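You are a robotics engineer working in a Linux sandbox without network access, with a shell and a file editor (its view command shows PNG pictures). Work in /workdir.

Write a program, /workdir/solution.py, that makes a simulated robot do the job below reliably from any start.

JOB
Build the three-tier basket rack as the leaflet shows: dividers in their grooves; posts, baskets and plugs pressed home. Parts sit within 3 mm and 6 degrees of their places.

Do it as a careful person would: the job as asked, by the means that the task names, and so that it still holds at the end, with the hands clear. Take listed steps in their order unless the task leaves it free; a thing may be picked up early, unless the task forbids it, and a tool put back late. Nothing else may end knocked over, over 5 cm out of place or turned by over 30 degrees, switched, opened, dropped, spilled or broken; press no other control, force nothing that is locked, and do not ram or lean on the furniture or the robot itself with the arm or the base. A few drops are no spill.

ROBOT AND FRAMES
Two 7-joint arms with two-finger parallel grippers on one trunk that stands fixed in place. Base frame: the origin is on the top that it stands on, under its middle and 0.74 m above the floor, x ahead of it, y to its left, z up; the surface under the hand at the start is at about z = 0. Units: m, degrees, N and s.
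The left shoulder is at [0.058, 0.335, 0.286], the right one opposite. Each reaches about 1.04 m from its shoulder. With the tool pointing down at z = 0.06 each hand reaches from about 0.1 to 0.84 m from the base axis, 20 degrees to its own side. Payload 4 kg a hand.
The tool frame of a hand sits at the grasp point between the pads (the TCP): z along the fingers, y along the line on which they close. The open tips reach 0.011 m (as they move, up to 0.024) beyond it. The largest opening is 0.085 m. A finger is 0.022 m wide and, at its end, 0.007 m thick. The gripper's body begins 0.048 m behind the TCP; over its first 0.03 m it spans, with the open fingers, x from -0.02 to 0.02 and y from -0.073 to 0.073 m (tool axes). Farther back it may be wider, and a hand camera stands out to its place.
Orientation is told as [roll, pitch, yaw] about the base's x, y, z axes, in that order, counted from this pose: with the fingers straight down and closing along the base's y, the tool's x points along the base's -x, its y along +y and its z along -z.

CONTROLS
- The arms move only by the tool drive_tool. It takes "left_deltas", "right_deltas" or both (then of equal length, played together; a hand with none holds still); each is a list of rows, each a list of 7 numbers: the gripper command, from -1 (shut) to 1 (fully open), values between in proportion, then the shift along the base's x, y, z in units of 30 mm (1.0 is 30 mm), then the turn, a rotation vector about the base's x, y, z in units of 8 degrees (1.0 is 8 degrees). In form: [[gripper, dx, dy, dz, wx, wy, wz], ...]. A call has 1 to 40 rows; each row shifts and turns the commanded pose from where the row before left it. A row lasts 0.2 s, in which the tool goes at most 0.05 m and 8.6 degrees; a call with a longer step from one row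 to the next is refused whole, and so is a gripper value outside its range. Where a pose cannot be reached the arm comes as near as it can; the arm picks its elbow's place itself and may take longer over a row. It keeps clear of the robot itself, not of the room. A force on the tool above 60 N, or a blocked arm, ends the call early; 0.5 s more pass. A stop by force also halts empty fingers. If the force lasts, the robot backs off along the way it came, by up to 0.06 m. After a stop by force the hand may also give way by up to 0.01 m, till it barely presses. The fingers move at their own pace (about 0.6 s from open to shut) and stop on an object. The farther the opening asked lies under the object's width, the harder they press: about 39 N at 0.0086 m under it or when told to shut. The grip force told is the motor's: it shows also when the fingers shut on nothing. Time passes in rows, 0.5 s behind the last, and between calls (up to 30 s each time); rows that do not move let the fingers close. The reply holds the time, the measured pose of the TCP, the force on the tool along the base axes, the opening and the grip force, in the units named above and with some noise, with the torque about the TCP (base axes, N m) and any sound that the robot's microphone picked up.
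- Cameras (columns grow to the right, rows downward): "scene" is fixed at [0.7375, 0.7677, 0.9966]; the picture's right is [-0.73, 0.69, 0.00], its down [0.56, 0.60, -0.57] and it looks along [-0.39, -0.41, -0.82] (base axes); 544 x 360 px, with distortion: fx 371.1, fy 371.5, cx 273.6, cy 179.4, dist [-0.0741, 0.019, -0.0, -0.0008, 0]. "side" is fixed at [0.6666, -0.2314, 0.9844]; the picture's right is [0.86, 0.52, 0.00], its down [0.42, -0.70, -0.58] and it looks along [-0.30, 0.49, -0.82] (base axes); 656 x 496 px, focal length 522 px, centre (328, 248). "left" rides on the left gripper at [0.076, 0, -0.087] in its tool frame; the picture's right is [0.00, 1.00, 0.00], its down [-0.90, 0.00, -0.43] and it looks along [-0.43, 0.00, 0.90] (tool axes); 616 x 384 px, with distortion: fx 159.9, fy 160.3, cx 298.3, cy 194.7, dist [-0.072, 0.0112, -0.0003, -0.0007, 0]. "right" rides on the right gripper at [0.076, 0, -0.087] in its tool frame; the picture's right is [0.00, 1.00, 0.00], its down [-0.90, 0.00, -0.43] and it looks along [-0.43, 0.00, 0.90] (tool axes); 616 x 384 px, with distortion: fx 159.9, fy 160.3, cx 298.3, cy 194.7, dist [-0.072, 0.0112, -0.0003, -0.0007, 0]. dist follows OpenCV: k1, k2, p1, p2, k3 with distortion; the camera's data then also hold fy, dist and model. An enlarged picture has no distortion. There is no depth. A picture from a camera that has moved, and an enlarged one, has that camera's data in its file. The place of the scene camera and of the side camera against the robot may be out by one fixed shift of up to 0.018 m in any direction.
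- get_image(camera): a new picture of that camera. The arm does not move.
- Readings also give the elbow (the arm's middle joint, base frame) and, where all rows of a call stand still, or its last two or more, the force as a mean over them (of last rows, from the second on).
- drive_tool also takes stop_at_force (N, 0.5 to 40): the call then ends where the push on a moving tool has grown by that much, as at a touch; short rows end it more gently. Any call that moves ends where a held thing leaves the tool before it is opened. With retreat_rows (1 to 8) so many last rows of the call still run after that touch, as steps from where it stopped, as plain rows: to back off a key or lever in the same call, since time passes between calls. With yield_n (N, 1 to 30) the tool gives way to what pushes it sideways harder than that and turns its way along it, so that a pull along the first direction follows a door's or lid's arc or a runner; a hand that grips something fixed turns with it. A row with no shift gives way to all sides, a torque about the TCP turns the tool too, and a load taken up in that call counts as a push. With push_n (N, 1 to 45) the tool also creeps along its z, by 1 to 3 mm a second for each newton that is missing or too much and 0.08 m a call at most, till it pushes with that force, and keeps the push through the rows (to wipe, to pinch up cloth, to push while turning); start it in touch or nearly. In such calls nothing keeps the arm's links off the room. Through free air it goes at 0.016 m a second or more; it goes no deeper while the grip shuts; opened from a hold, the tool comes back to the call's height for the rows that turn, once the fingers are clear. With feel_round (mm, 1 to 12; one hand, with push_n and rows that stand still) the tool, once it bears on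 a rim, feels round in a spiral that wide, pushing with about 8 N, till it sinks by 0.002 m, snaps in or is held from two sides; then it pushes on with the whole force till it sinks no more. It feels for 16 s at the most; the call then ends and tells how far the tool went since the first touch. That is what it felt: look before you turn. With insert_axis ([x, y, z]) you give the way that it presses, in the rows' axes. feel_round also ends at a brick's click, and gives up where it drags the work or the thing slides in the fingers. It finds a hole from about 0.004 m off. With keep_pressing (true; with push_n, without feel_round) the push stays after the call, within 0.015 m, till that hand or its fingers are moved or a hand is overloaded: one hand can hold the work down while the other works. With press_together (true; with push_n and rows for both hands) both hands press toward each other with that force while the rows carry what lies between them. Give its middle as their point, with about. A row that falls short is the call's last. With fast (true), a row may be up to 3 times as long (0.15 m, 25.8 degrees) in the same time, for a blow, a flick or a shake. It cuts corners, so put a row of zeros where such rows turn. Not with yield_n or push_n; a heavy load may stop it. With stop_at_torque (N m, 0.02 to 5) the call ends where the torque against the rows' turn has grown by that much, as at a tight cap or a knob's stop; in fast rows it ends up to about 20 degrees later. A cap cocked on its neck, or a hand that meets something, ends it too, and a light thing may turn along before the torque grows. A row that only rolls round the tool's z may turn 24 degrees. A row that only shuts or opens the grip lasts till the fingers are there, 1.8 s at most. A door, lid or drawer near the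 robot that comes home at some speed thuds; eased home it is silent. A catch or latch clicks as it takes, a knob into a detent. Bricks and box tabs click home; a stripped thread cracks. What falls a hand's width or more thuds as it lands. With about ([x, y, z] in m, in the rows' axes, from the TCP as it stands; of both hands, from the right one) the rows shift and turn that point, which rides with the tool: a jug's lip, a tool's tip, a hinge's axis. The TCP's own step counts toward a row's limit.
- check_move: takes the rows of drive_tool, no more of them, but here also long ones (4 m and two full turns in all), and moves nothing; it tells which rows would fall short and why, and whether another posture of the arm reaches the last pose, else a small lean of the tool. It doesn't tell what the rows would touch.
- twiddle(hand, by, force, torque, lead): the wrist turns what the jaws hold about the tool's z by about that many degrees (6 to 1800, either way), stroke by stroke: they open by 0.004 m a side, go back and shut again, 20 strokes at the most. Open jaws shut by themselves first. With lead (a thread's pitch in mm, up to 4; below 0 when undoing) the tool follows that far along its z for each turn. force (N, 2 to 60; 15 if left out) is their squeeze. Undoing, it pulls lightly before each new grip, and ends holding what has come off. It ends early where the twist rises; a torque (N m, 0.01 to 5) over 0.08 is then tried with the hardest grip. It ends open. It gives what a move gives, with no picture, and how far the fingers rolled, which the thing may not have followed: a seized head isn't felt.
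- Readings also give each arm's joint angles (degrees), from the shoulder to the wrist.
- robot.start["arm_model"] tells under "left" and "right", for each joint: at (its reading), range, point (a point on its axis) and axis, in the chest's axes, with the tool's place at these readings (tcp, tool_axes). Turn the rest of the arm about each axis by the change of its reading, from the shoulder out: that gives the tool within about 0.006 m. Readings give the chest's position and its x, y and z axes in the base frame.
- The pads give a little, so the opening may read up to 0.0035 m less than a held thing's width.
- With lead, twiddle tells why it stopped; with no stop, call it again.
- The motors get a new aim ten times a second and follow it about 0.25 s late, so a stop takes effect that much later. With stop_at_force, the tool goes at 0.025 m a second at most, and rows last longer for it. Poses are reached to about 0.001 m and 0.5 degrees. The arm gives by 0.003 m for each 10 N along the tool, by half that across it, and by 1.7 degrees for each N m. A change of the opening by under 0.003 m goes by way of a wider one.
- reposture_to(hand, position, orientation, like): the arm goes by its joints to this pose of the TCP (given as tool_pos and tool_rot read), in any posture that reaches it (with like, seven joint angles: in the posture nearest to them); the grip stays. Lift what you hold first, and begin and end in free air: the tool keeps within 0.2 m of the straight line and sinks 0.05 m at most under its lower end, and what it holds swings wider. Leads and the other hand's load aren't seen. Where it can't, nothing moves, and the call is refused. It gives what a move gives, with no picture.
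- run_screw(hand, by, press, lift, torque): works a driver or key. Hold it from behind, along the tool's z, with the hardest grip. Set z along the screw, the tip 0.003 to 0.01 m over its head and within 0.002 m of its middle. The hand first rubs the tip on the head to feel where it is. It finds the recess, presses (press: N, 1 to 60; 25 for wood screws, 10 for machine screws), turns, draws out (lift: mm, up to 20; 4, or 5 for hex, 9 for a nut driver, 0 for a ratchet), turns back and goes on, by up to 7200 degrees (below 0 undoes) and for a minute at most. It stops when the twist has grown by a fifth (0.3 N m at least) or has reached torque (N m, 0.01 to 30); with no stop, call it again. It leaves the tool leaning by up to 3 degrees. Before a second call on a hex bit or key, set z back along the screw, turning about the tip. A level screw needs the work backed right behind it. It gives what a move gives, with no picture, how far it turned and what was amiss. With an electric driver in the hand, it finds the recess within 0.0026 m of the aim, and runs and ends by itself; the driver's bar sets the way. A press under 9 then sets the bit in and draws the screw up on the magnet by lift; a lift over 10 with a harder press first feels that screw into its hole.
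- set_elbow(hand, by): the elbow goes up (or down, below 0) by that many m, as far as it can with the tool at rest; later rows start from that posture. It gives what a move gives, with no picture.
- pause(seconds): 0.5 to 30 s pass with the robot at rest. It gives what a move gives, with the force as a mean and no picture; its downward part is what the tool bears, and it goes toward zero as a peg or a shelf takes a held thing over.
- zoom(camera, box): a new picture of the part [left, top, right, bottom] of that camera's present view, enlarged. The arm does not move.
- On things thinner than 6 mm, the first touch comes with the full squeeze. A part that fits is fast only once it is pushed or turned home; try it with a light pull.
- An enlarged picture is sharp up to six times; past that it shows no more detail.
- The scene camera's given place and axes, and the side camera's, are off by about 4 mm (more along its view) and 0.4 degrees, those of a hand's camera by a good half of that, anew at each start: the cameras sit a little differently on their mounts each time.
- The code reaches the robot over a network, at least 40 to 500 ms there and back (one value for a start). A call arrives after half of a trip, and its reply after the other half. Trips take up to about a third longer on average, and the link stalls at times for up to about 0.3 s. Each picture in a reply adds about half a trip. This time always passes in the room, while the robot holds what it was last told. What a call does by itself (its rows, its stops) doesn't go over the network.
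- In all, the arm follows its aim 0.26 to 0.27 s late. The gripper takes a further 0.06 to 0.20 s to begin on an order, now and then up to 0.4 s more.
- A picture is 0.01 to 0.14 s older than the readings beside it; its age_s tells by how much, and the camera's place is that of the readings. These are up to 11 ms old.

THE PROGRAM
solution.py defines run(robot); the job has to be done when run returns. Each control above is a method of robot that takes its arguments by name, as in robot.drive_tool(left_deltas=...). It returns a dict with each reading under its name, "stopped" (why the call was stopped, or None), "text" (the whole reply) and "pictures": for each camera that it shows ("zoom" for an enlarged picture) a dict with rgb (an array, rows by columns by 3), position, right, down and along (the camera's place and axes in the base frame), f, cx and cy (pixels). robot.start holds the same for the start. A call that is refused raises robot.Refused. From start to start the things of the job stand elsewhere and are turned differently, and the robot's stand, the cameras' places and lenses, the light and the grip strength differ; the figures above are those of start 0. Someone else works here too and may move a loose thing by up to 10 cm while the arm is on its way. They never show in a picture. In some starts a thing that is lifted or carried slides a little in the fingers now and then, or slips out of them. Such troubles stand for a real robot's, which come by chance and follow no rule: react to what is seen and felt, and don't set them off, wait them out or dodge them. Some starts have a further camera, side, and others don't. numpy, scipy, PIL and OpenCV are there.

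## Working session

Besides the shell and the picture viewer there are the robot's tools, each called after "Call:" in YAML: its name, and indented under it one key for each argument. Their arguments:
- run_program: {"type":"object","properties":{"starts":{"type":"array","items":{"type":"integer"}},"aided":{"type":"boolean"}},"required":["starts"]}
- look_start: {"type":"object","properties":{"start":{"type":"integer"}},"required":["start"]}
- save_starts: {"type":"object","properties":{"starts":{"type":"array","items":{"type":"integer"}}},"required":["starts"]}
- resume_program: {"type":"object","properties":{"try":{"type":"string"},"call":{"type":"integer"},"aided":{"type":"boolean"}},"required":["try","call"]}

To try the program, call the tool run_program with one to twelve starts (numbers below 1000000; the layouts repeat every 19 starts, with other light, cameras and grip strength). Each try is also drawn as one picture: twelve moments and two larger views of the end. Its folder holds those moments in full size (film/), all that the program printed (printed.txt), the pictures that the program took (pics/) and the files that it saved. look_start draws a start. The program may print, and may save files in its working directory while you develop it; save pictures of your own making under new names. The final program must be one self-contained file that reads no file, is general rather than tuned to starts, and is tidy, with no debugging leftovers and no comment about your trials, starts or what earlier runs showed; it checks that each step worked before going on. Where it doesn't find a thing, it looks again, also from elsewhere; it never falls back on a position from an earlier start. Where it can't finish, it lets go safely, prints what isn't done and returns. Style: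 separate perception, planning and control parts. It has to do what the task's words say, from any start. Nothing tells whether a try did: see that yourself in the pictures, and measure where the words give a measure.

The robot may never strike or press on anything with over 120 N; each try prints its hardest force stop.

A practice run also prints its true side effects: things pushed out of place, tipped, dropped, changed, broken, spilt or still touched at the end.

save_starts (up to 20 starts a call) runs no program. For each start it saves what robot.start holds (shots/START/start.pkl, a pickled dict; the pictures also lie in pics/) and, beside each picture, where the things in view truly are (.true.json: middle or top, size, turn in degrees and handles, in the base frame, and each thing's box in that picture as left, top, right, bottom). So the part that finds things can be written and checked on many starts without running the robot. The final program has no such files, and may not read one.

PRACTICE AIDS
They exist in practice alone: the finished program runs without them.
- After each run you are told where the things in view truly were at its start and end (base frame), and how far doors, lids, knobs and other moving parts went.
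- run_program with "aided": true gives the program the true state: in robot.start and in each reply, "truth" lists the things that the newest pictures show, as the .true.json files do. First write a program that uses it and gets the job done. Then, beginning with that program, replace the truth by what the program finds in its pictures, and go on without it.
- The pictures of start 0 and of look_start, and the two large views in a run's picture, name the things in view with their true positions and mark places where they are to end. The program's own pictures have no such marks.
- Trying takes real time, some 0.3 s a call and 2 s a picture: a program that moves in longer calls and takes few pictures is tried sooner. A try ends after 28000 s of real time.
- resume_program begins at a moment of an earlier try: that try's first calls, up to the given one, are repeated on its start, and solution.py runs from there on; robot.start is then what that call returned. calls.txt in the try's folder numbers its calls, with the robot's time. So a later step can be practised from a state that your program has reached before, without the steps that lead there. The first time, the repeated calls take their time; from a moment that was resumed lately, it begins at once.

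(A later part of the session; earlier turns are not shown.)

```bash
cd /workdir && awk '/^#[0-9]+/{n=substr($1,2)+0} n>=196 && n<=290' runs/017_start16/log.txt | grep -v "@best\|@search\|TRUE grey\|repos err.*F\[.*w=0.0853" | sed -E 's/ +/ /g; s/\[ /[/g; s/ \]/]/g; s/ T\[[^]]*\]//; s/err=[^>]*>//' | cut -c1-170 | head -120
```

```text
#196 zoom right measure_load
 TRUE pink basket [0.223, 0.3, 0.173] yaw 90.0 tilt 3
 @sight_basket pink 74 [224.1 299.7 196.] [0. 2.7 -90.5] d=[0.1 0. -0.5] [0.1 0.1 -0.] (0.2s)
 @X ===== trial F [2.7 -1.3 0.]
#197 t=517.0 r repos  [0.2878, 0.2989, 0.1817] [1.7, 3.0, 90.1] F[-0.1, -0.1, -0.5] w=0.0243 
#198 t=518.8 r drive g=-1.00 d=[0. 0. 0.] push=3 -> [0.2871, 0.2998, 0.1767] [1.8, 2.5, 90.1] F[0.1, 0.3, 1.5] w=0.0243 
#199 zoom right measure_load
 @sight_basket pink 64 [223.1 300.5 185.6] [0.1 0.5 -90.4] d=[0.1 0.2 0.3] [0. 0.1 0.1] (0.1s)
 @X push tool-based [2.3 -0.4 8.5] heights [10. 10. 7.5 7.5] xy [2.5 -0.5] snaps 4
#200 t=536.5 r drive g=-1.00 d=[0. 0. 0.] push=8 feel=6 -> [0.2879, 0.2936, 0.1722] [1.7, 2.7, 90.0] F[0.9, 2.3, 7.5] w=0.0243 
 >> the right tool went since the first touch: [0.0, -0.0061, -0.0002]
#201 zoom right measure_load
 TRUE pink basket [0.222, 0.294, 0.158] yaw 90.0 tilt 3
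 TRUE short post [0.285, 0.408, 0.113] yaw 97.0 tilt 3
 TRUE short post [0.287, 0.187, 0.113] yaw 144.0 tilt 4
 TRUE short post [0.155, 0.187, 0.113] yaw 135.0 tilt 4
 @sight_basket pink 71 [223.8 294.1 181.3] [0.1 2.5 -90.5] d=[0.3 -0.1 0.3] [-0.1 2.3 -0.] (0.1s)
 @X feel tool-based [3.3 -6.6 4.1] heights [9.6 9.6 -0.7 -0.7] xy [3.2 -6.9] snaps 4
 @X RESULT F offset FAILED
#202 t=538.1 r drive g=-1.00 d=[0. 0. 15.5] stop=8 -> [0.287, 0.2923, 0.1843] [2.0, 2.9, 90.0] F[0.5, 0.4, 0.6] w=0.0243 
#203 zoom right measure_load
 TRUE pink basket [0.221, 0.293, 0.17] yaw 90.0 tilt 2
 TRUE short post [0.285, 0.186, 0.113] yaw 144.0 tilt 4
 TRUE short post [0.153, 0.186, 0.113] yaw 135.0 tilt 4
 @sight_basket pink 55 [222.8 293. 193.4] [-0.3 2.4 -90.6] d=[-0.1 -0.2 -0.4] [-0.1 0.1 -0.1] (0.1s)
PRINT pink basket on the blue basket: a pose is out of the right arm's reach
#204 t=540.3 r repos  [0.2873, 0.2918, 0.2342] [2.0, 2.9, 90.0] F[1.0, 0.1, 0.3] w=0.0243 
#205 t=542.5 r repos  [0.352, 0.1834, 0.2415] [2.0, 3.7, 88.1] F[-0.1, 0.1, 0.4] w=0.0243 
#206 t=544.8 r repos  [0.3516, 0.0342, 0.2266] [1.5, 5.4, 88.9] F[-0.2, -0.1, -0.5] w=0.0243 
#207 t=546.8 r repos  [0.3023, -0.028, 0.1166] [1.5, 5.4, 88.8] F[-0.7, -0.3, -0.9] w=0.0243 
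#208 t=548.0 r repos  [0.3025, -0.0283, 0.0678] [1.5, 5.5, 88.9] F[0.7, -0.5, -1.6] w=0.0243 
#209 t=550.0 r drive g=-1.00 d=[0. 0. -25.] stop=4 -> [0.3026, -0.0274, 0.0501] [1.6, 5.3, 88.9] F[-0.1, 0.9, 1.7] w=0.0243 STOP:stopped in row 7 (right hand): the force 
#210 t=551.0 r drive g=0.05 d=[0. 0. 0.] -> [0.3025, -0.0275, 0.0501] [1.6, 5.4, 88.9] F[-0.3, -0.8, 0.3] w=0.0445 
#211 t=553.0 r drive g=0.05 d=[0. 0. 65.] -> [0.3026, -0.0285, 0.1147] [1.6, 5.3, 88.9] F[0.4, -0.1, -0.6] w=0.0445 
PRINT pink basket on the blue basket: the pink basket cannot be brought to its place by the right hand
#212 t=560.4 r repos  [0.2591, -0.0084, 0.2607] [0.2, -12.0, -139.9] F[0.5, -0.5, -0.2] w=0.0445 
#213 zoom right _shots
 @sight_basket pink 118 [238.1 -25.6 60.6] [-0.1 -0.1 88.4] d=[3.8 -2.4 0.6] [-0.1 -0.1 1.5] (0.1s)
 @sight_basket pink 118 [238.1 -25.6 60.6] [-0.1 -0.1 88.4] d=[25.4 -7. 0.6] [-0.1 -0.1 2.9] (0.1s)
 @sight_basket pink 118 [238.1 -25.6 60.6] [-0.1 -0.1 88.4] d=[4.7 -0.5 12.6] [-0.1 -0.1 0.4] (0.1s)
 @sight_basket pink 118 [238. -25.6 60.6] [-0.1 -0.1 88.4] d=[24.3 -6.6 12.6] [-0.1 -0.1 1.9] (0.1s)
 @rim_agrees True (0.0s)
 @rim_agrees True (0.0s)
 @rim_agrees True (0.0s)
 @rim_agrees True (0.0s)
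 @find pink basket [238.1 -25.6 60.] [0. 0. 88.4] (0.9s)
 @choose_grasp ===== pink basket [0.2381 -0.0256 0.06] right hold 0.00 passing=False cost 2.01 (1.5s)
#214 t=567.3 r repos  [0.2737, 0.1692, 0.3099] [2.9, -3.4, 159.9] F[-0.6, -0.1, 0.6] w=0.0445 
#215 t=571.6 r repos  [0.2192, 0.3042, 0.3436] [0.1, -5.8, 100.0] F[0.1, 0.6, -0.1] w=0.0445 
#216 zoom right measure_posts
 @sight_basket blue 109 [219.7 299.1 71.9] [-0.1 0.2 89.5] d=[-1. 0.6 -0.] [-0. -0. -0.1] (0.1s)
#217 t=575.0 r repos  [0.1981, 0.2649, 0.3015] [4.2, -14.0, 122.3] F[-0.1, -0.1, -0.1] w=0.0445 
#218 t=577.2 r repos  [0.1599, 0.1834, 0.2501] [0.0, -22.1, 139.9] F[0.3, -0.1, -1.0] w=0.0445 
#219 zoom right inspect
#220 t=581.2 r repos  [0.1529, 0.1895, 0.2406] [0.0, -19.8, 100.3] F[-0.5, -0.1, 0.0] w=0.0445 
#221 zoom right _examine
#222 t=583.5 r repos  [0.1527, 0.1904, 0.2406] [-0.1, -19.8, 119.9] F[0.6, 0.5, -0.1] w=0.0445 
#223 zoom right _examine
#224 t=588.2 r repos  [0.1528, 0.1899, 0.2408] [0.0, -19.8, -160.2] F[0.2, -0.7, 0.3] w=0.0445 
#225 zoom right _examine
 @pin_down post 0.58 [155.7 183.1 166.7] [1.7 -3.6 91.8] mid [154. 186.4 114.4] lean 4 from [153. 190. 113.] lean 0 (4.8s)
 @inspect post off [7.6 1.9] (5.9s)
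 @measure_posts [1.8 -4.5 0.] [3.1 -6.9 1.6] [0.1 -1.5 -0.] [0.8 -0.1 -0.] (7.3s)
PRINT pink basket on the blue basket: a part under it is no longer home
#226 t=595.3 r repos  [0.2943, 0.1889, 0.2493] [0.0, -21.9, 179.9] F[0.1, -0.3, -0.4] w=0.0445 
#227 zoom right inspect
#228 t=605.5 r repos  [0.2845, 0.189, 0.2412] [-0.1, -20.1, 20.0] F[0.2, -0.2, 0.3] w=0.0445 
#229 zoom right _examine
#230 t=617.9 r repos  [0.2844, 0.1883, 0.2409] [-0.1, -20.0, 120.3] F[0.1, 0.2, 0.3] w=0.0445 
#231 zoom right _examine
#232 t=622.4 r repos  [0.2845, 0.1887, 0.2414] [0.1, -20.0, -160.3] F[-0.4, -0.9, -0.2] w=0.0445 
#233 zoom right _examine
 @pin_down post 0.64 [287.6 182.9 167.] [-1.4 -3.3 139.5] mid [286.1 185.9 114.6] lean 4 from [285. 189. 113.] lean 0 (4.9s)
 @inspect post off [6.6 1.9] (6.5s)
PRINT post on the blue basket: the post is not home
#234 t=629.2 r repos  [0.1594, 0.1958, 0.25] [-0.1, -21.9, -139.9] F[-0.2, -0.5, -0.4] w=0.0445 
#235 zoom right inspect
#236 t=633.5 r repos  [0.1512, 0.2082, 0.2389] [1.0, -11.5, 160.1] F[-0.4, 0.0, 0.2] w=0.0445 
#237 t=637.1 r repos  [0.1525, 0.1903, 0.2412] [-0.1, -19.9, 100.3] F[0.1, -0.7, 0.5] w=0.0445 
#238 zoom right _examine
#239 t=639.5 r repos  [0.1525, 0.1903, 0.2406] [-0.2, -19.8, 120.0] F[-0.6, 0.2, -0.4] w=0.0445 
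#240 zoom right _examine
#241 t=644.3 r repos  [0.1522, 0.1897, 0.2407] [0.2, -19.9, -160.0] F[0.8, 0.0, -0.4] w=0.0445 
#242 zoom right _examine
 @pin_down post 0.53 [155.8 183.6 165.9] [0.4 -3.3 119.5] mid [154. 186. 113.5] lean 3 from [153. 190. 113.] lean 0 (5.0s)
 @inspect post off [7.2 1.] (6.3s)
PRINT post on the blue basket: the post is not home
 @choose_grasp ===== post [0.2876 0.1829 0.167] right hold 0.24 passing=False cost 1.13 (0.4s)
#243 t=650.8 r drive g=-0.27 d=[0. 0. 0.] -> [0.1522, 0.1898, 0.2407] [0.2, -19.9, -160.0] F[-0.7, -0.8, -1.3] w=0.0303 
#244 t=652.7 r repos  [0.2886, 0.18, 0.2182] [-3.5, -0.5, -160.5] F[1.1, 0.5, -0.3] w=0.0303 
#245 t=653.5 r repos  [0.2889, 0.1799, 0.2179] [-3.5, -0.5, -160.5] F[-0.2, 0.7, 0.4] w=0.0303 
#246 t=657.9 r drive g=-0.27 d=[-1.9 4.2 -71.9] stop=6 -> [0.2863, 0.1838, 0.1452] [-3.5, -0.5, -160.5] F[0.7, 0.3, -0.1] w=0.0303 
#247 t=658.9 r drive g=-1.00 d=[0. 0. 0.] -> [0.2862, 0.1839, 0.1449] [-3.5, -0.6, -160.5] F[0.0, 0.5, -0.2] w=0.0165 
#248 t=661.1 r drive g=-1.00 d=[1.5 -4.2 71.9] stop=12 -> [0.2856, 0.1882, 0.169] [-4.5, -0.1, -160.3] F[-0.3, 1.2, -1.7] w=0.0165 STOP:stopped in row 8 (right hand): the
#249 t=663.4 r drive g=-1.00 d=[0.6 -4.3 -24.1] stop=4 -> [0.2867, 0.1837, 0.1467] [-4.6, -0.1, -160.3] F[0.1, -0.3, 0.4] w=0.0165 STOP:stopped in row 7 (right hand): the
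#250 t=664.4 r drive g=-0.27 d=[0. 0. 0.] -> [0.2867, 0.1836, 0.1466] [-4.6, -0.1, -160.3] F[-0.5, -0.2, -0.4] w=0.0313 
#251 t=666.6 r drive g=-0.27 d=[0. 0. 72.] -> [0.2866, 0.1835, 0.219] [-4.7, 0.0, -160.3] F[0.2, 0.2, 0.0] w=0.0313 
PRINT post on the blue basket: the post does not come free
#252 t=669.1 r repos  [0.2935, 0.1854, 0.2494] [0.2, -22.1, 160.1] F[0.5, -0.5, 0.1] w=0.0313 
#253 zoom right inspect
#254 t=679.8 r repos  [0.2852, 0.1888, 0.2406] [0.1, -20.0, 20.1] F[-0.1, 0.0, 0.4] w=0.0314 
#255 zoom right _examine
#256 t=692.1 r repos  [0.2851, 0.1885, 0.2409] [0.0, -20.0, 119.9] F[-0.7, 0.1, 1.1] w=0.0317 
#257 zoom right _examine
#258 t=696.5 r repos  [0.2841, 0.1892, 0.2412] [0.1, -19.8, -159.8] F[-0.2, -0.1, -0.8] w=0.0317 
#259 zoom right _examine
 @pin_down post 0.63 [287.8 182.5 168.2] [1. -4.5 91.2] mid [286.8 186.6 115.9] lean 5 from [285. 189. 113.] lean 0 (5.9s)
 @inspect post off [7.1 3.3] (7.1s)
 @find post [287.8 182.5 168.2] [1. -4.5 91.2] (7.1s)
 @choose_grasp ===== post [0.2878 0.1825 0.1682] right hold 0.16 passing=False cost 1.10 (0.6s)
#260 t=705.1 r repos  [0.29, 0.1789, 0.219] [-4.6, -8.6, -148.3] F[1.0, 0.3, -0.3] w=0.0317 
#261 t=705.9 r repos  [0.2899, 0.1792, 0.2194] [-4.6, -8.5, -148.3] F[0.0, -0.4, 0.1] w=0.0317 
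#262 t=710.3 r drive g=-0.27 d=[-2.5 4.9 -72.1] stop=6 -> [0.2889, 0.1853, 0.147] [-4.6, -8.5, -148.3] F[0.4, -0.2, 0.3] w=0.0317 
#263 t=711.1 r repos  [0.2873, 0.1844, 0.1473] [-4.6, -8.5, -148.3] F[0.0, -1.3, 0.5] w=0.0317 
#264 t=712.1 r drive g=-1.00 d=[0. 0. 0.] -> [0.2873, 0.1845, 0.1477] [-4.6, -8.5, -147.8] F[0.0, -0.4, 1.6] w=0.0169 
#265 t=714.6 r drive g=-1.00 d=[2.9 -4.7 71.8] stop=12 -> [0.283, 0.1864, 0.1763] [-5.5, -8.6, -147.7] F[-0.8, 1.7, -0.5] w=0.0169 STOP:stopped in row 10 (right hand): th
#266 t=716.8 r drive g=-1.00 d=[4.3 -1.9 -28.6] stop=4 -> [0.2872, 0.1848, 0.1546] [-5.5, -8.7, -147.6] F[0.0, -0.6, 0.8] w=0.0169 STOP:stopped in row 8 (right hand): the
#267 t=718.0 r drive g=-0.27 d=[0. 0. 0.] -> [0.2872, 0.1848, 0.1546] [-5.5, -8.7, -147.6] F[-0.2, 0.3, -0.1] w=0.0304 
#268 t=720.2 r drive g=-0.27 d=[0. 0. 72.] -> [0.2867, 0.1848, 0.2267] [-5.5, -8.6, -147.6] F[0.4, 0.0, 0.0] w=0.0304 
PRINT post on the blue basket: the post does not come free
```

```bash
cd /workdir && grep -n "choose_grasp ===== plug" runs/017_start4/log.txt | head -1; awk '/choose_grasp ===== plug/{f=1} f' runs/017_start4/log.txt | grep -v "TRUE short\|TRUE grey\|TRUE .*basket\|@sight_basket" | sed -E 's/ +/ /g; s/\[ /[/g; s/ \]/]/g; s/ T\[[^]]*\]//; s/err=[^>]*>//; s/STOP:stopped in (row [0-9]+).*/STOP \1/' | cut -c1-150 | awk '/repos/{r=$0; next} {if(r!=""){print r; r=""} print}' | sed -n 1,150p
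```

```text
530:  @choose_grasp ===== plug [0.3441 0.2243 0.023 ] left hold 1.50 passing=False cost 2.53 (1.9s)
 @choose_grasp ===== plug [0.3441 0.2243 0.023] left hold 1.50 passing=False cost 2.53 (1.9s)
#287 t=703.6 l drive g=-0.05 d=[0. 0. 0.] -> [0.226, 0.3392, 0.4143] [0.0, -2.1, 79.8] F[-0.8, -0.8, 0.2] w=0.0401 
#289 t=710.7 l repos  [0.3457, 0.2238, 0.0882] [0.1, -18.2, 149.9] F[-1.2, 0.9, 0.6] w=0.0401 
#290 zoom left confirm
 @search plug 0.76@[348, 227, 24] (0.2s)
 @search plug 0.38@[349, 226, 34] 0.32@[335, 233, 13] (0.1s)
 @confirm True [347.8 226.8 35.4] [0. 0. 0.] (0.4s)
#291 t=712.3 l repos  [0.3492, 0.2259, 0.1007] [0.1, -18.2, 149.9] F[0.5, -0.2, 0.4] w=0.0401 
#292 t=715.6 l drive g=-0.05 d=[0.2 -0. -49.9] stop=6 -> [0.3485, 0.2264, 0.0508] [0.1, -18.2, 149.9] F[0.7, 0.0, -0.4] w=0.0401 
#293 t=716.9 l drive g=-1.00 d=[0. 0. 0.] -> [0.3484, 0.2265, 0.051] [0.1, -18.2, 149.9] F[-0.5, -0.1, 1.0] w=0.0199 
#294 t=720.1 l drive g=-1.00 d=[0. 0. 50.] stop=12 -> [0.3509, 0.2259, 0.1014] [0.2, -18.2, 149.9] F[-0.5, 0.8, -0.7] w=0.0199 
#297 t=726.1 l repos  [0.284, 0.1892, 0.3609] [0.0, -17.9, 89.9] F[1.0, 1.2, -0.3] w=0.0199 
#298 zoom left bring
 TRUE domed plug [0.284, 0.189, 0.333] yaw 104.0 tilt 1
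 @bring seat [284.5 189.2 295.3] [-0.1 0.1 89.9] (0.8s)
#299 t=727.7 l repos  [0.2849, 0.1887, 0.3282] [0.0, -17.9, 89.8] F[-0.1, -0.5, -0.6] w=0.0199 
#300 t=729.4 l drive g=-1.00 d=[0. 0. -25.5] stop=4 -> [0.2856, 0.1887, 0.315] [0.1, -18.0, 89.8] F[-0.2, 0.7, -1.8] w=0.0199 STOP row 5
#301 t=731.3 l drive g=-1.00 d=[0. 0. 0.] push=14 -> [0.2863, 0.1878, 0.3105] [-0.4, -17.7, 90.0] F[-1.2, 0.9, 13.1] w=0.0199 
 >> heard: snap
 @entered plug True touch [1.1 0.1 4.1] then [1.9 -0.9 -0.5]
#302 t=732.8 l drive g=-0.05 d=[0. 0. 0.] -> [0.2863, 0.1878, 0.3108] [-0.4, -17.7, 90.0] F[-1.1, 1.0, 0.3] w=0.0398 
#303 t=734.4 l drive g=-0.05 d=[0. 0. 50.] -> [0.2846, 0.1876, 0.3542] [0.0, -18.0, 89.9] F[0.0, -0.8, 0.2] w=0.0398 
 @choose_grasp ===== plug [0.396 0.3132 0.0351] left hold 0.00 passing=False cost 0.68 (1.4s)
#306 t=742.3 l repos  [0.3956, 0.3135, 0.0981] [0.0, -0.1, 89.9] F[0.0, 0.0, 0.2] w=0.0398 
#307 zoom left confirm
 TRUE domed plug [0.286, 0.189, 0.283] yaw 104.0 tilt 1
 @search plug 0.86@[396, 314, 24] (0.2s)
 @search plug 0.55@[396, 314, 33] (0.1s)
 @confirm True [396. 314.2 35.5] [0. 0. 0.] (0.3s)
#308 t=743.7 l repos  [0.3959, 0.3143, 0.0984] [-0.1, -0.2, 89.8] F[-0.2, 0.7, 0.6] w=0.0398 
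#309 t=747.0 l drive g=-0.05 d=[0.1 -0.1 -49.7] stop=6 -> [0.3967, 0.3138, 0.0492] [0.0, -0.2, 89.8] F[-0.2, 0.0, -0.7] w=0.0398 
#310 t=748.2 l drive g=-1.00 d=[0. 0. 0.] -> [0.3968, 0.3138, 0.0495] [-0.1, -0.2, 89.8] F[-0.2, 0.0, 0.5] w=0.0204 
#311 t=751.5 l drive g=-1.00 d=[0. 0. 50.] stop=12 -> [0.3958, 0.3141, 0.0982] [0.0, -0.2, 89.8] F[-0.3, 0.9, 0.0] w=0.0204 
#313 t=756.6 l repos  [0.2848, 0.4091, 0.3591] [0.1, 0.1, 164.9] F[-0.6, 0.1, -0.1] w=0.0204 
#314 zoom left bring
 TRUE domed plug [0.285, 0.409, 0.333] yaw 31.0 tilt 0
 @bring seat [283.5 410.1 295.1] [0.1 0.1 165.] (0.6s)
#315 t=758.2 l repos  [0.2838, 0.4097, 0.326] [0.1, 0.1, 164.8] F[0.0, 0.2, -0.5] w=0.0204 
#316 t=759.9 l drive g=-1.00 d=[0. 0. -25.5] stop=4 -> [0.2838, 0.4094, 0.3142] [0.1, 0.0, 164.8] F[0.6, -1.3, -2.6] w=0.0204 STOP row 5
#317 t=761.8 l drive g=-1.00 d=[0. 0. 0.] push=14 -> [0.2849, 0.4098, 0.309] [-0.1, 0.4, 164.8] F[-0.6, -1.2, 15.6] w=0.0204 
 >> heard: snap
 @entered plug True touch [-0.1 -0.7 5.1] then [1.1 -0.2 -0.1]
#318 t=763.2 l drive g=-0.05 d=[0. 0. 0.] -> [0.2847, 0.4097, 0.3092] [0.0, 0.4, 164.9] F[1.1, 0.2, -0.7] w=0.0407 
#319 t=764.9 l drive g=-0.05 d=[0. 0. 50.] -> [0.2821, 0.409, 0.3533] [-0.1, 0.4, 164.8] F[0.1, 0.1, 0.6] w=0.0407 
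 @choose_grasp ===== plug [0.3324 0.5066 0.035] left hold 0.00 passing=False cost 0.84 (2.8s)
#321 t=773.9 l repos  [0.3324, 0.5069, 0.098] [0.0, 0.0, -105.1] F[0.5, 0.4, 0.9] w=0.0407 
#322 zoom left confirm
 TRUE domed plug [0.285, 0.41, 0.283] yaw 31.0 tilt 0
 @search plug 0.85@[332, 506, 24] (0.2s)
 @search plug 0.51@[333, 507, 33] (0.1s)
 @confirm True [332.4 506.5 35.5] [0. 0. 0.] (0.3s)
#323 t=775.4 l repos  [0.3326, 0.5068, 0.0981] [0.0, 0.0, -105.1] F[-0.2, 0.4, -0.6] w=0.0407 
#324 t=778.6 l drive g=-0.05 d=[-0.2 -0.3 -49.4] stop=6 -> [0.3315, 0.5054, 0.0489] [0.0, 0.0, -105.1] F[1.2, 0.3, 1.0] w=0.0407 
#325 t=779.5 l repos  [0.3323, 0.5064, 0.049] [0.0, 0.0, -105.1] F[0.2, 0.1, 0.1] w=0.0407 
#326 t=780.9 l drive g=-1.00 d=[0. 0. 0.] -> [0.3322, 0.5063, 0.0488] [0.0, 0.0, -105.1] F[-0.7, -1.0, -0.1] w=0.0199 
#327 t=784.1 l drive g=-1.00 d=[0. 0. 50.] stop=12 -> [0.332, 0.5058, 0.0978] [0.0, 0.0, -105.1] F[0.5, -0.2, -0.3] w=0.0199 
#329 t=789.3 l repos  [0.1512, 0.4095, 0.3575] [0.0, 0.1, -89.9] F[-0.2, 0.0, 0.2] w=0.0199 
#330 zoom left bring
 @bring seat [151.7 409.3 294.8] [0.1 -0.1 -90.2] (0.6s)
#332 t=791.7 l repos  [0.151, 0.4089, 0.3255] [0.0, 0.1, -89.9] F[0.1, -0.5, 0.6] w=0.0199 
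#333 t=793.3 l drive g=-1.00 d=[0. 0. -25.5] stop=4 -> [0.1516, 0.4089, 0.3137] [0.0, 0.0, -89.9] F[0.1, -0.4, -1.6] w=0.0199 STOP row 5
#334 t=795.2 l drive g=-1.00 d=[0. 0. 0.] push=14 -> [0.1518, 0.4096, 0.3083] [0.1, 0.3, -89.9] F[-2.2, -0.9, 14.0] w=0.0199 
 >> heard: snap
 @entered plug True touch [-0.1 -0.2 5.6] then [0.2 0.6 0.2]
#335 t=796.8 l drive g=-0.05 d=[0. 0. 0.] -> [0.1518, 0.4096, 0.3085] [0.1, 0.3, -89.9] F[0.5, 0.3, 0.1] w=0.0401 
#336 t=798.5 l drive g=-0.05 d=[0. 0. 50.] -> [0.152, 0.4092, 0.3519] [0.0, 0.0, -90.4] F[0.9, 0.9, -0.4] w=0.0401 
 @choose_grasp ===== plug [0.474 0.2428 0.023] left hold 0.00 passing=False cost 0.80 (0.7s)
#338 t=804.0 l repos  [0.4742, 0.2424, 0.0859] [-0.2, -0.1, 179.9] F[-0.8, 0.2, 0.0] w=0.0401 
#339 zoom left confirm
 TRUE domed plug [0.285, 0.191, 0.283] yaw 104.0 tilt 1
 @search plug 0.51@[476, 243, 11] (0.2s)
 @search plug 0.79@[474, 243, 14] (0.1s)
 @confirm False [474. 242.8 23.] [0. 0. 0.] (0.3s)
PRINT plug on the yellow basket: the plug is not where it was seen
#340 t=807.7 l repos  [0.4939, 0.2597, 0.2618] [0.1, -12.0, -140.1] F[-0.4, 0.3, 0.1] w=0.0401 
#341 zoom left _shots
 @search plug 0.66@[476, 245, 12] 0.40@[395, 258, 21] (3.7s)
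#342 t=814.5 l repos  [0.4761, 0.2434, 0.1405] [0.2, -20.1, -80.2] F[0.0, 0.4, 0.7] w=0.0401 
#343 zoom left _examine
#344 t=819.8 l repos  [0.4775, 0.2443, 0.1408] [0.2, -19.9, -20.1] F[-0.2, 0.3, -0.3] w=0.0401 
#345 zoom left _examine
#346 t=831.9 l repos  [0.4666, 0.1941, 0.2369] [-0.2, -20.1, 80.2] F[0.4, -0.2, -0.7] w=0.0401 
#347 zoom left _examine
 @pin_down plug 0.58 [475. 243.5 17.9] [-2.1 0.2 -1.3] mid [475. 243.1 6.4] lean 2 from [476. 245. 12.] lean 0 (17.1s)
 @find plug [475. 243.5 17.9] [0. 0. -1.3] (22.0s)
 @choose_grasp ===== plug [0.475 0.2435 0.0179] left hold 0.00 passing=False cost 0.68 (0.7s)
#349 t=853.5 l repos  [0.4753, 0.2434, 0.0815] [-0.2, 0.0, 133.7] F[-0.1, -0.4, -0.4] w=0.0401 
#350 t=857.1 l drive g=-0.05 d=[-0.3 0.1 -50.4] stop=6 -> [0.4753, 0.2437, 0.0344] [-0.2, 0.0, 133.7] F[0.1, -0.3, 0.2] w=0.0401 STOP row 13
#351 t=858.7 l drive g=-0.05 d=[0. 0. 50.] -> [0.4761, 0.2441, 0.085] [-0.3, 0.0, 133.7] F[0.1, 0.1, 1.2] w=0.0401 
PRINT plug on the yellow basket: the plug was missed: the fingers met something
#352 t=863.6 l repos  [0.4952, 0.2602, 0.2616] [0.1, -12.1, -140.3] F[0.1, 0.8, -0.2] w=0.0401 
#353 zoom left _shots
 @search plug 0.69@[475, 244, 11] 0.39@[395, 258, 22] (4.3s)
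#354 t=871.1 l repos  [0.476, 0.2428, 0.1405] [-0.1, -20.3, -79.9] F[0.0, 0.9, 0.7] w=0.0401 
#355 zoom left _examine
#356 t=876.3 l repos  [0.4766, 0.2439, 0.1403] [0.0, -20.0, -20.1] F[-0.1, 0.0, 0.1] w=0.0401 
#357 zoom left _examine
#358 t=888.5 l repos  [0.4663, 0.1937, 0.237] [-0.1, -20.0, 79.9] F[-0.2, 0.8, 0.2] w=0.0401 
#359 zoom left _examine
 @pin_down plug 0.58 [475. 243.1 17.1] [-0.2 -1. 0.6] mid [475.2 243.1 5.6] lean 1 from [475. 244. 11.] lean 0 (16.4s)
 @find plug [475. 243.1 17.1] [0. 0. 0.6] (22.0s)
 @choose_grasp ===== plug [0.475 0.2431 0.0171] left hold 0.00 passing=False cost 0.68 (0.6s)
#361 t=909.3 l repos  [0.4751, 0.2432, 0.081] [0.2, -0.1, 90.7] F[0.0, -0.4, 0.2] w=0.0401 
#362 t=912.8 l drive g=-0.05 d=[-0.1 -0.1 -50.7] stop=6 -> [0.4745, 0.2433, 0.0343] [0.3, -0.1, 90.7] F[0.2, 0.1, 1.6] w=0.0401 STOP row 13
#363 t=914.5 l drive g=-0.05 d=[0. 0. 50.] -> [0.4738, 0.2434, 0.0839] [0.1, -0.1, 90.6] F[0.4, -0.3, -0.9] w=0.0401 
PRINT plug on the yellow basket: the plug was missed: the fingers met something
#364 t=921.5 l repos  [0.4952, 0.2601, 0.2612] [0.1, -11.9, -140.0] F[-0.1, 0.6, -0.5] w=0.0401 
#365 zoom left _shots
 @search plug 0.68@[476, 244, 11] 0.39@[395, 259, 21] (4.0s)
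#366 t=928.6 l repos  [0.4755, 0.2426, 0.1402] [-0.1, -20.0, -79.9] F[0.0, -1.0, 0.4] w=0.0401 
#367 zoom left _examine
#368 t=933.8 l repos  [0.477, 0.2444, 0.14] [-0.1, -20.0, -20.1] F[-0.5, -0.2, -0.3] w=0.0401 
#369 zoom left _examine
#370 t=946.0 l repos  [0.4667, 0.1942, 0.237] [0.0, -20.1, 80.2] F[-0.1, -0.5, -0.2] w=0.0401 
#371 zoom left _examine
 @pin_down plug 0.62 [475. 243.4 17.8] [-1.4 -0.5 -0.7] mid [475.1 243.2 6.3] lean 2 from [476. 244. 11.] lean 0 (13.6s)
 @find plug [475. 243.4 17.8] [0. 0. -0.7] (18.7s)
 @choose_grasp ===== plug [0.475 0.2434 0.0178] left hold 0.00 passing=False cost 0.84 (0.4s)
#373 t=965.1 l repos  [0.475, 0.2436, 0.0809] [-0.1, -0.2, 44.6] F[0.3, 0.0, -0.2] w=0.0401 
#374 t=968.3 l drive g=-0.05 d=[-0. -0.2 -49.9] stop=6 -> [0.4742, 0.2431, 0.0343] [0.2, -0.2, 44.2] F[-1.6, 1.2, 4.1] w=0.0407 
#375 t=970.0 l drive g=-0.05 d=[0. 0. 50.] -> [0.4758, 0.2433, 0.0827] [-0.1, -0.2, 44.1] F[-0.3, 0.1, 1.0] w=0.0402 
PRINT plug on the yellow basket: the plug was missed: the fingers met something
#376 t=979.2 l repos  [0.4952, 0.2597, 0.2612] [-0.2, -12.0, -140.0] F[-0.2, 0.0, -0.5] w=0.0402 
#377 zoom left _shots
 @search plug 0.69@[476, 245, 11] 0.39@[395, 259, 22] (4.1s)
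#378 t=986.4 l repos  [0.4759, 0.2435, 0.1401] [-0.1, -20.0, -79.9] F[0.2, 0.8, 0.1] w=0.0402 
#379 zoom left _examine
#380 t=991.6 l repos  [0.4767, 0.2442, 0.1402] [0.0, -20.2, -20.0] F[1.4, -0.1, -0.3] w=0.0402 
#381 zoom left _examine
#383 t=1004.6 l repos  [0.4665, 0.194, 0.2369] [-0.1, -20.1, 80.2] F[0.0, 0.2, 0.4] w=0.0402 
#384 zoom left _examine
 @pin_down plug 0.60 [474.8 243.2 17.7] [-0.1 -0.7 0.5] mid [475. 243.2 6.2] lean 1 from [476. 245. 11.] lean 0 (13.6s)
 @find plug [474.8 243.2 17.7] [0. 0. 0.5] (18.7s)
 @choose_grasp ===== plug [0.4748 0.2432 0.0177] left hold 0.00 passing=False cost 0.88 (0.4s)
#386 t=1024.3 l repos  [0.4749, 0.2434, 0.0807] [0.1, 0.1, -179.6] F[0.7, -0.6, -0.6] w=0.0402 
#387 t=1027.5 l drive g=-0.05 d=[-0.1 -0.2 -49.8] stop=6 -> [0.4738, 0.2435, 0.0315] [0.1, 0.0, -179.6] F[-0.4, 0.4, 0.2] w=0.0402 
#388 t=1028.4 l repos  [0.4749, 0.2433, 0.0314] [0.1, 0.1, -179.6] F[0.1, -0.5, -0.7] w=0.0402 
#389 t=1029.7 l drive g=-1.00 d=[0. 0. 0.] -> [0.4748, 0.2433, 0.0313] [0.1, 0.1, -179.6] F[-0.9, -0.2, -0.6] w=0.0199 
#390 t=1033.0 l drive g=-1.00 d=[0. 0. 50.] stop=12 -> [0.4749, 0.2434, 0.0802] [0.1, 0.1, -179.6] F[0.0, -0.3, 0.8] w=0.0199 
#392 t=1037.8 l repos  [0.151, 0.1894, 0.3587] [-0.3, 0.2, 89.9] F[1.1, 0.3, -0.5] w=0.0199 
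#393 zoom left bring
 @bring seat [151.4 190.2 295.1] [-0.1 0.1 90.] (0.5s)
#394 t=1039.4 l repos  [0.1511, 0.1908, 0.3263] [-0.2, 0.2, 89.9] F[-0.3, -0.4, -0.8] w=0.0199 
#395 t=1041.2 l drive g=-1.00 d=[0. 0. -25.5] stop=4 -> [0.1516, 0.1904, 0.3121] [-0.3, 0.1, 89.9] F[0.4, 0.6, 1.4] w=0.0199 STOP row 6
#396 t=1043.0 l drive g=-1.00 d=[0. 0. 0.] push=14 -> [0.1516, 0.1899, 0.3111] [-0.4, 0.4, 89.9] F[0.2, 1.1, 15.1] w=0.0199 
 @entered plug True touch [0.3 0.2 3.4] then [0.3 -0.4 2.4]
#397 t=1045.0 l drive g=-0.05 d=[0. 0. 0.] -> [0.1517, 0.1901, 0.3118] [-0.4, 0.4, 89.9] F[-0.2, -0.3, -1.2] w=0.0401 
#398 t=1046.6 l drive g=-0.05 d=[0. 0. 50.] -> [0.1502, 0.1909, 0.3536] [-0.1, 0.1, 89.9] F[-0.4, 0.1, 0.2] w=0.0401 
#399 t=1048.8 l repos  [0.1499, 0.1825, 0.4213] [-0.2, -21.9, 80.1] F[0.3, -0.5, -0.1] w=0.0401 
#400 zoom left inspect
```

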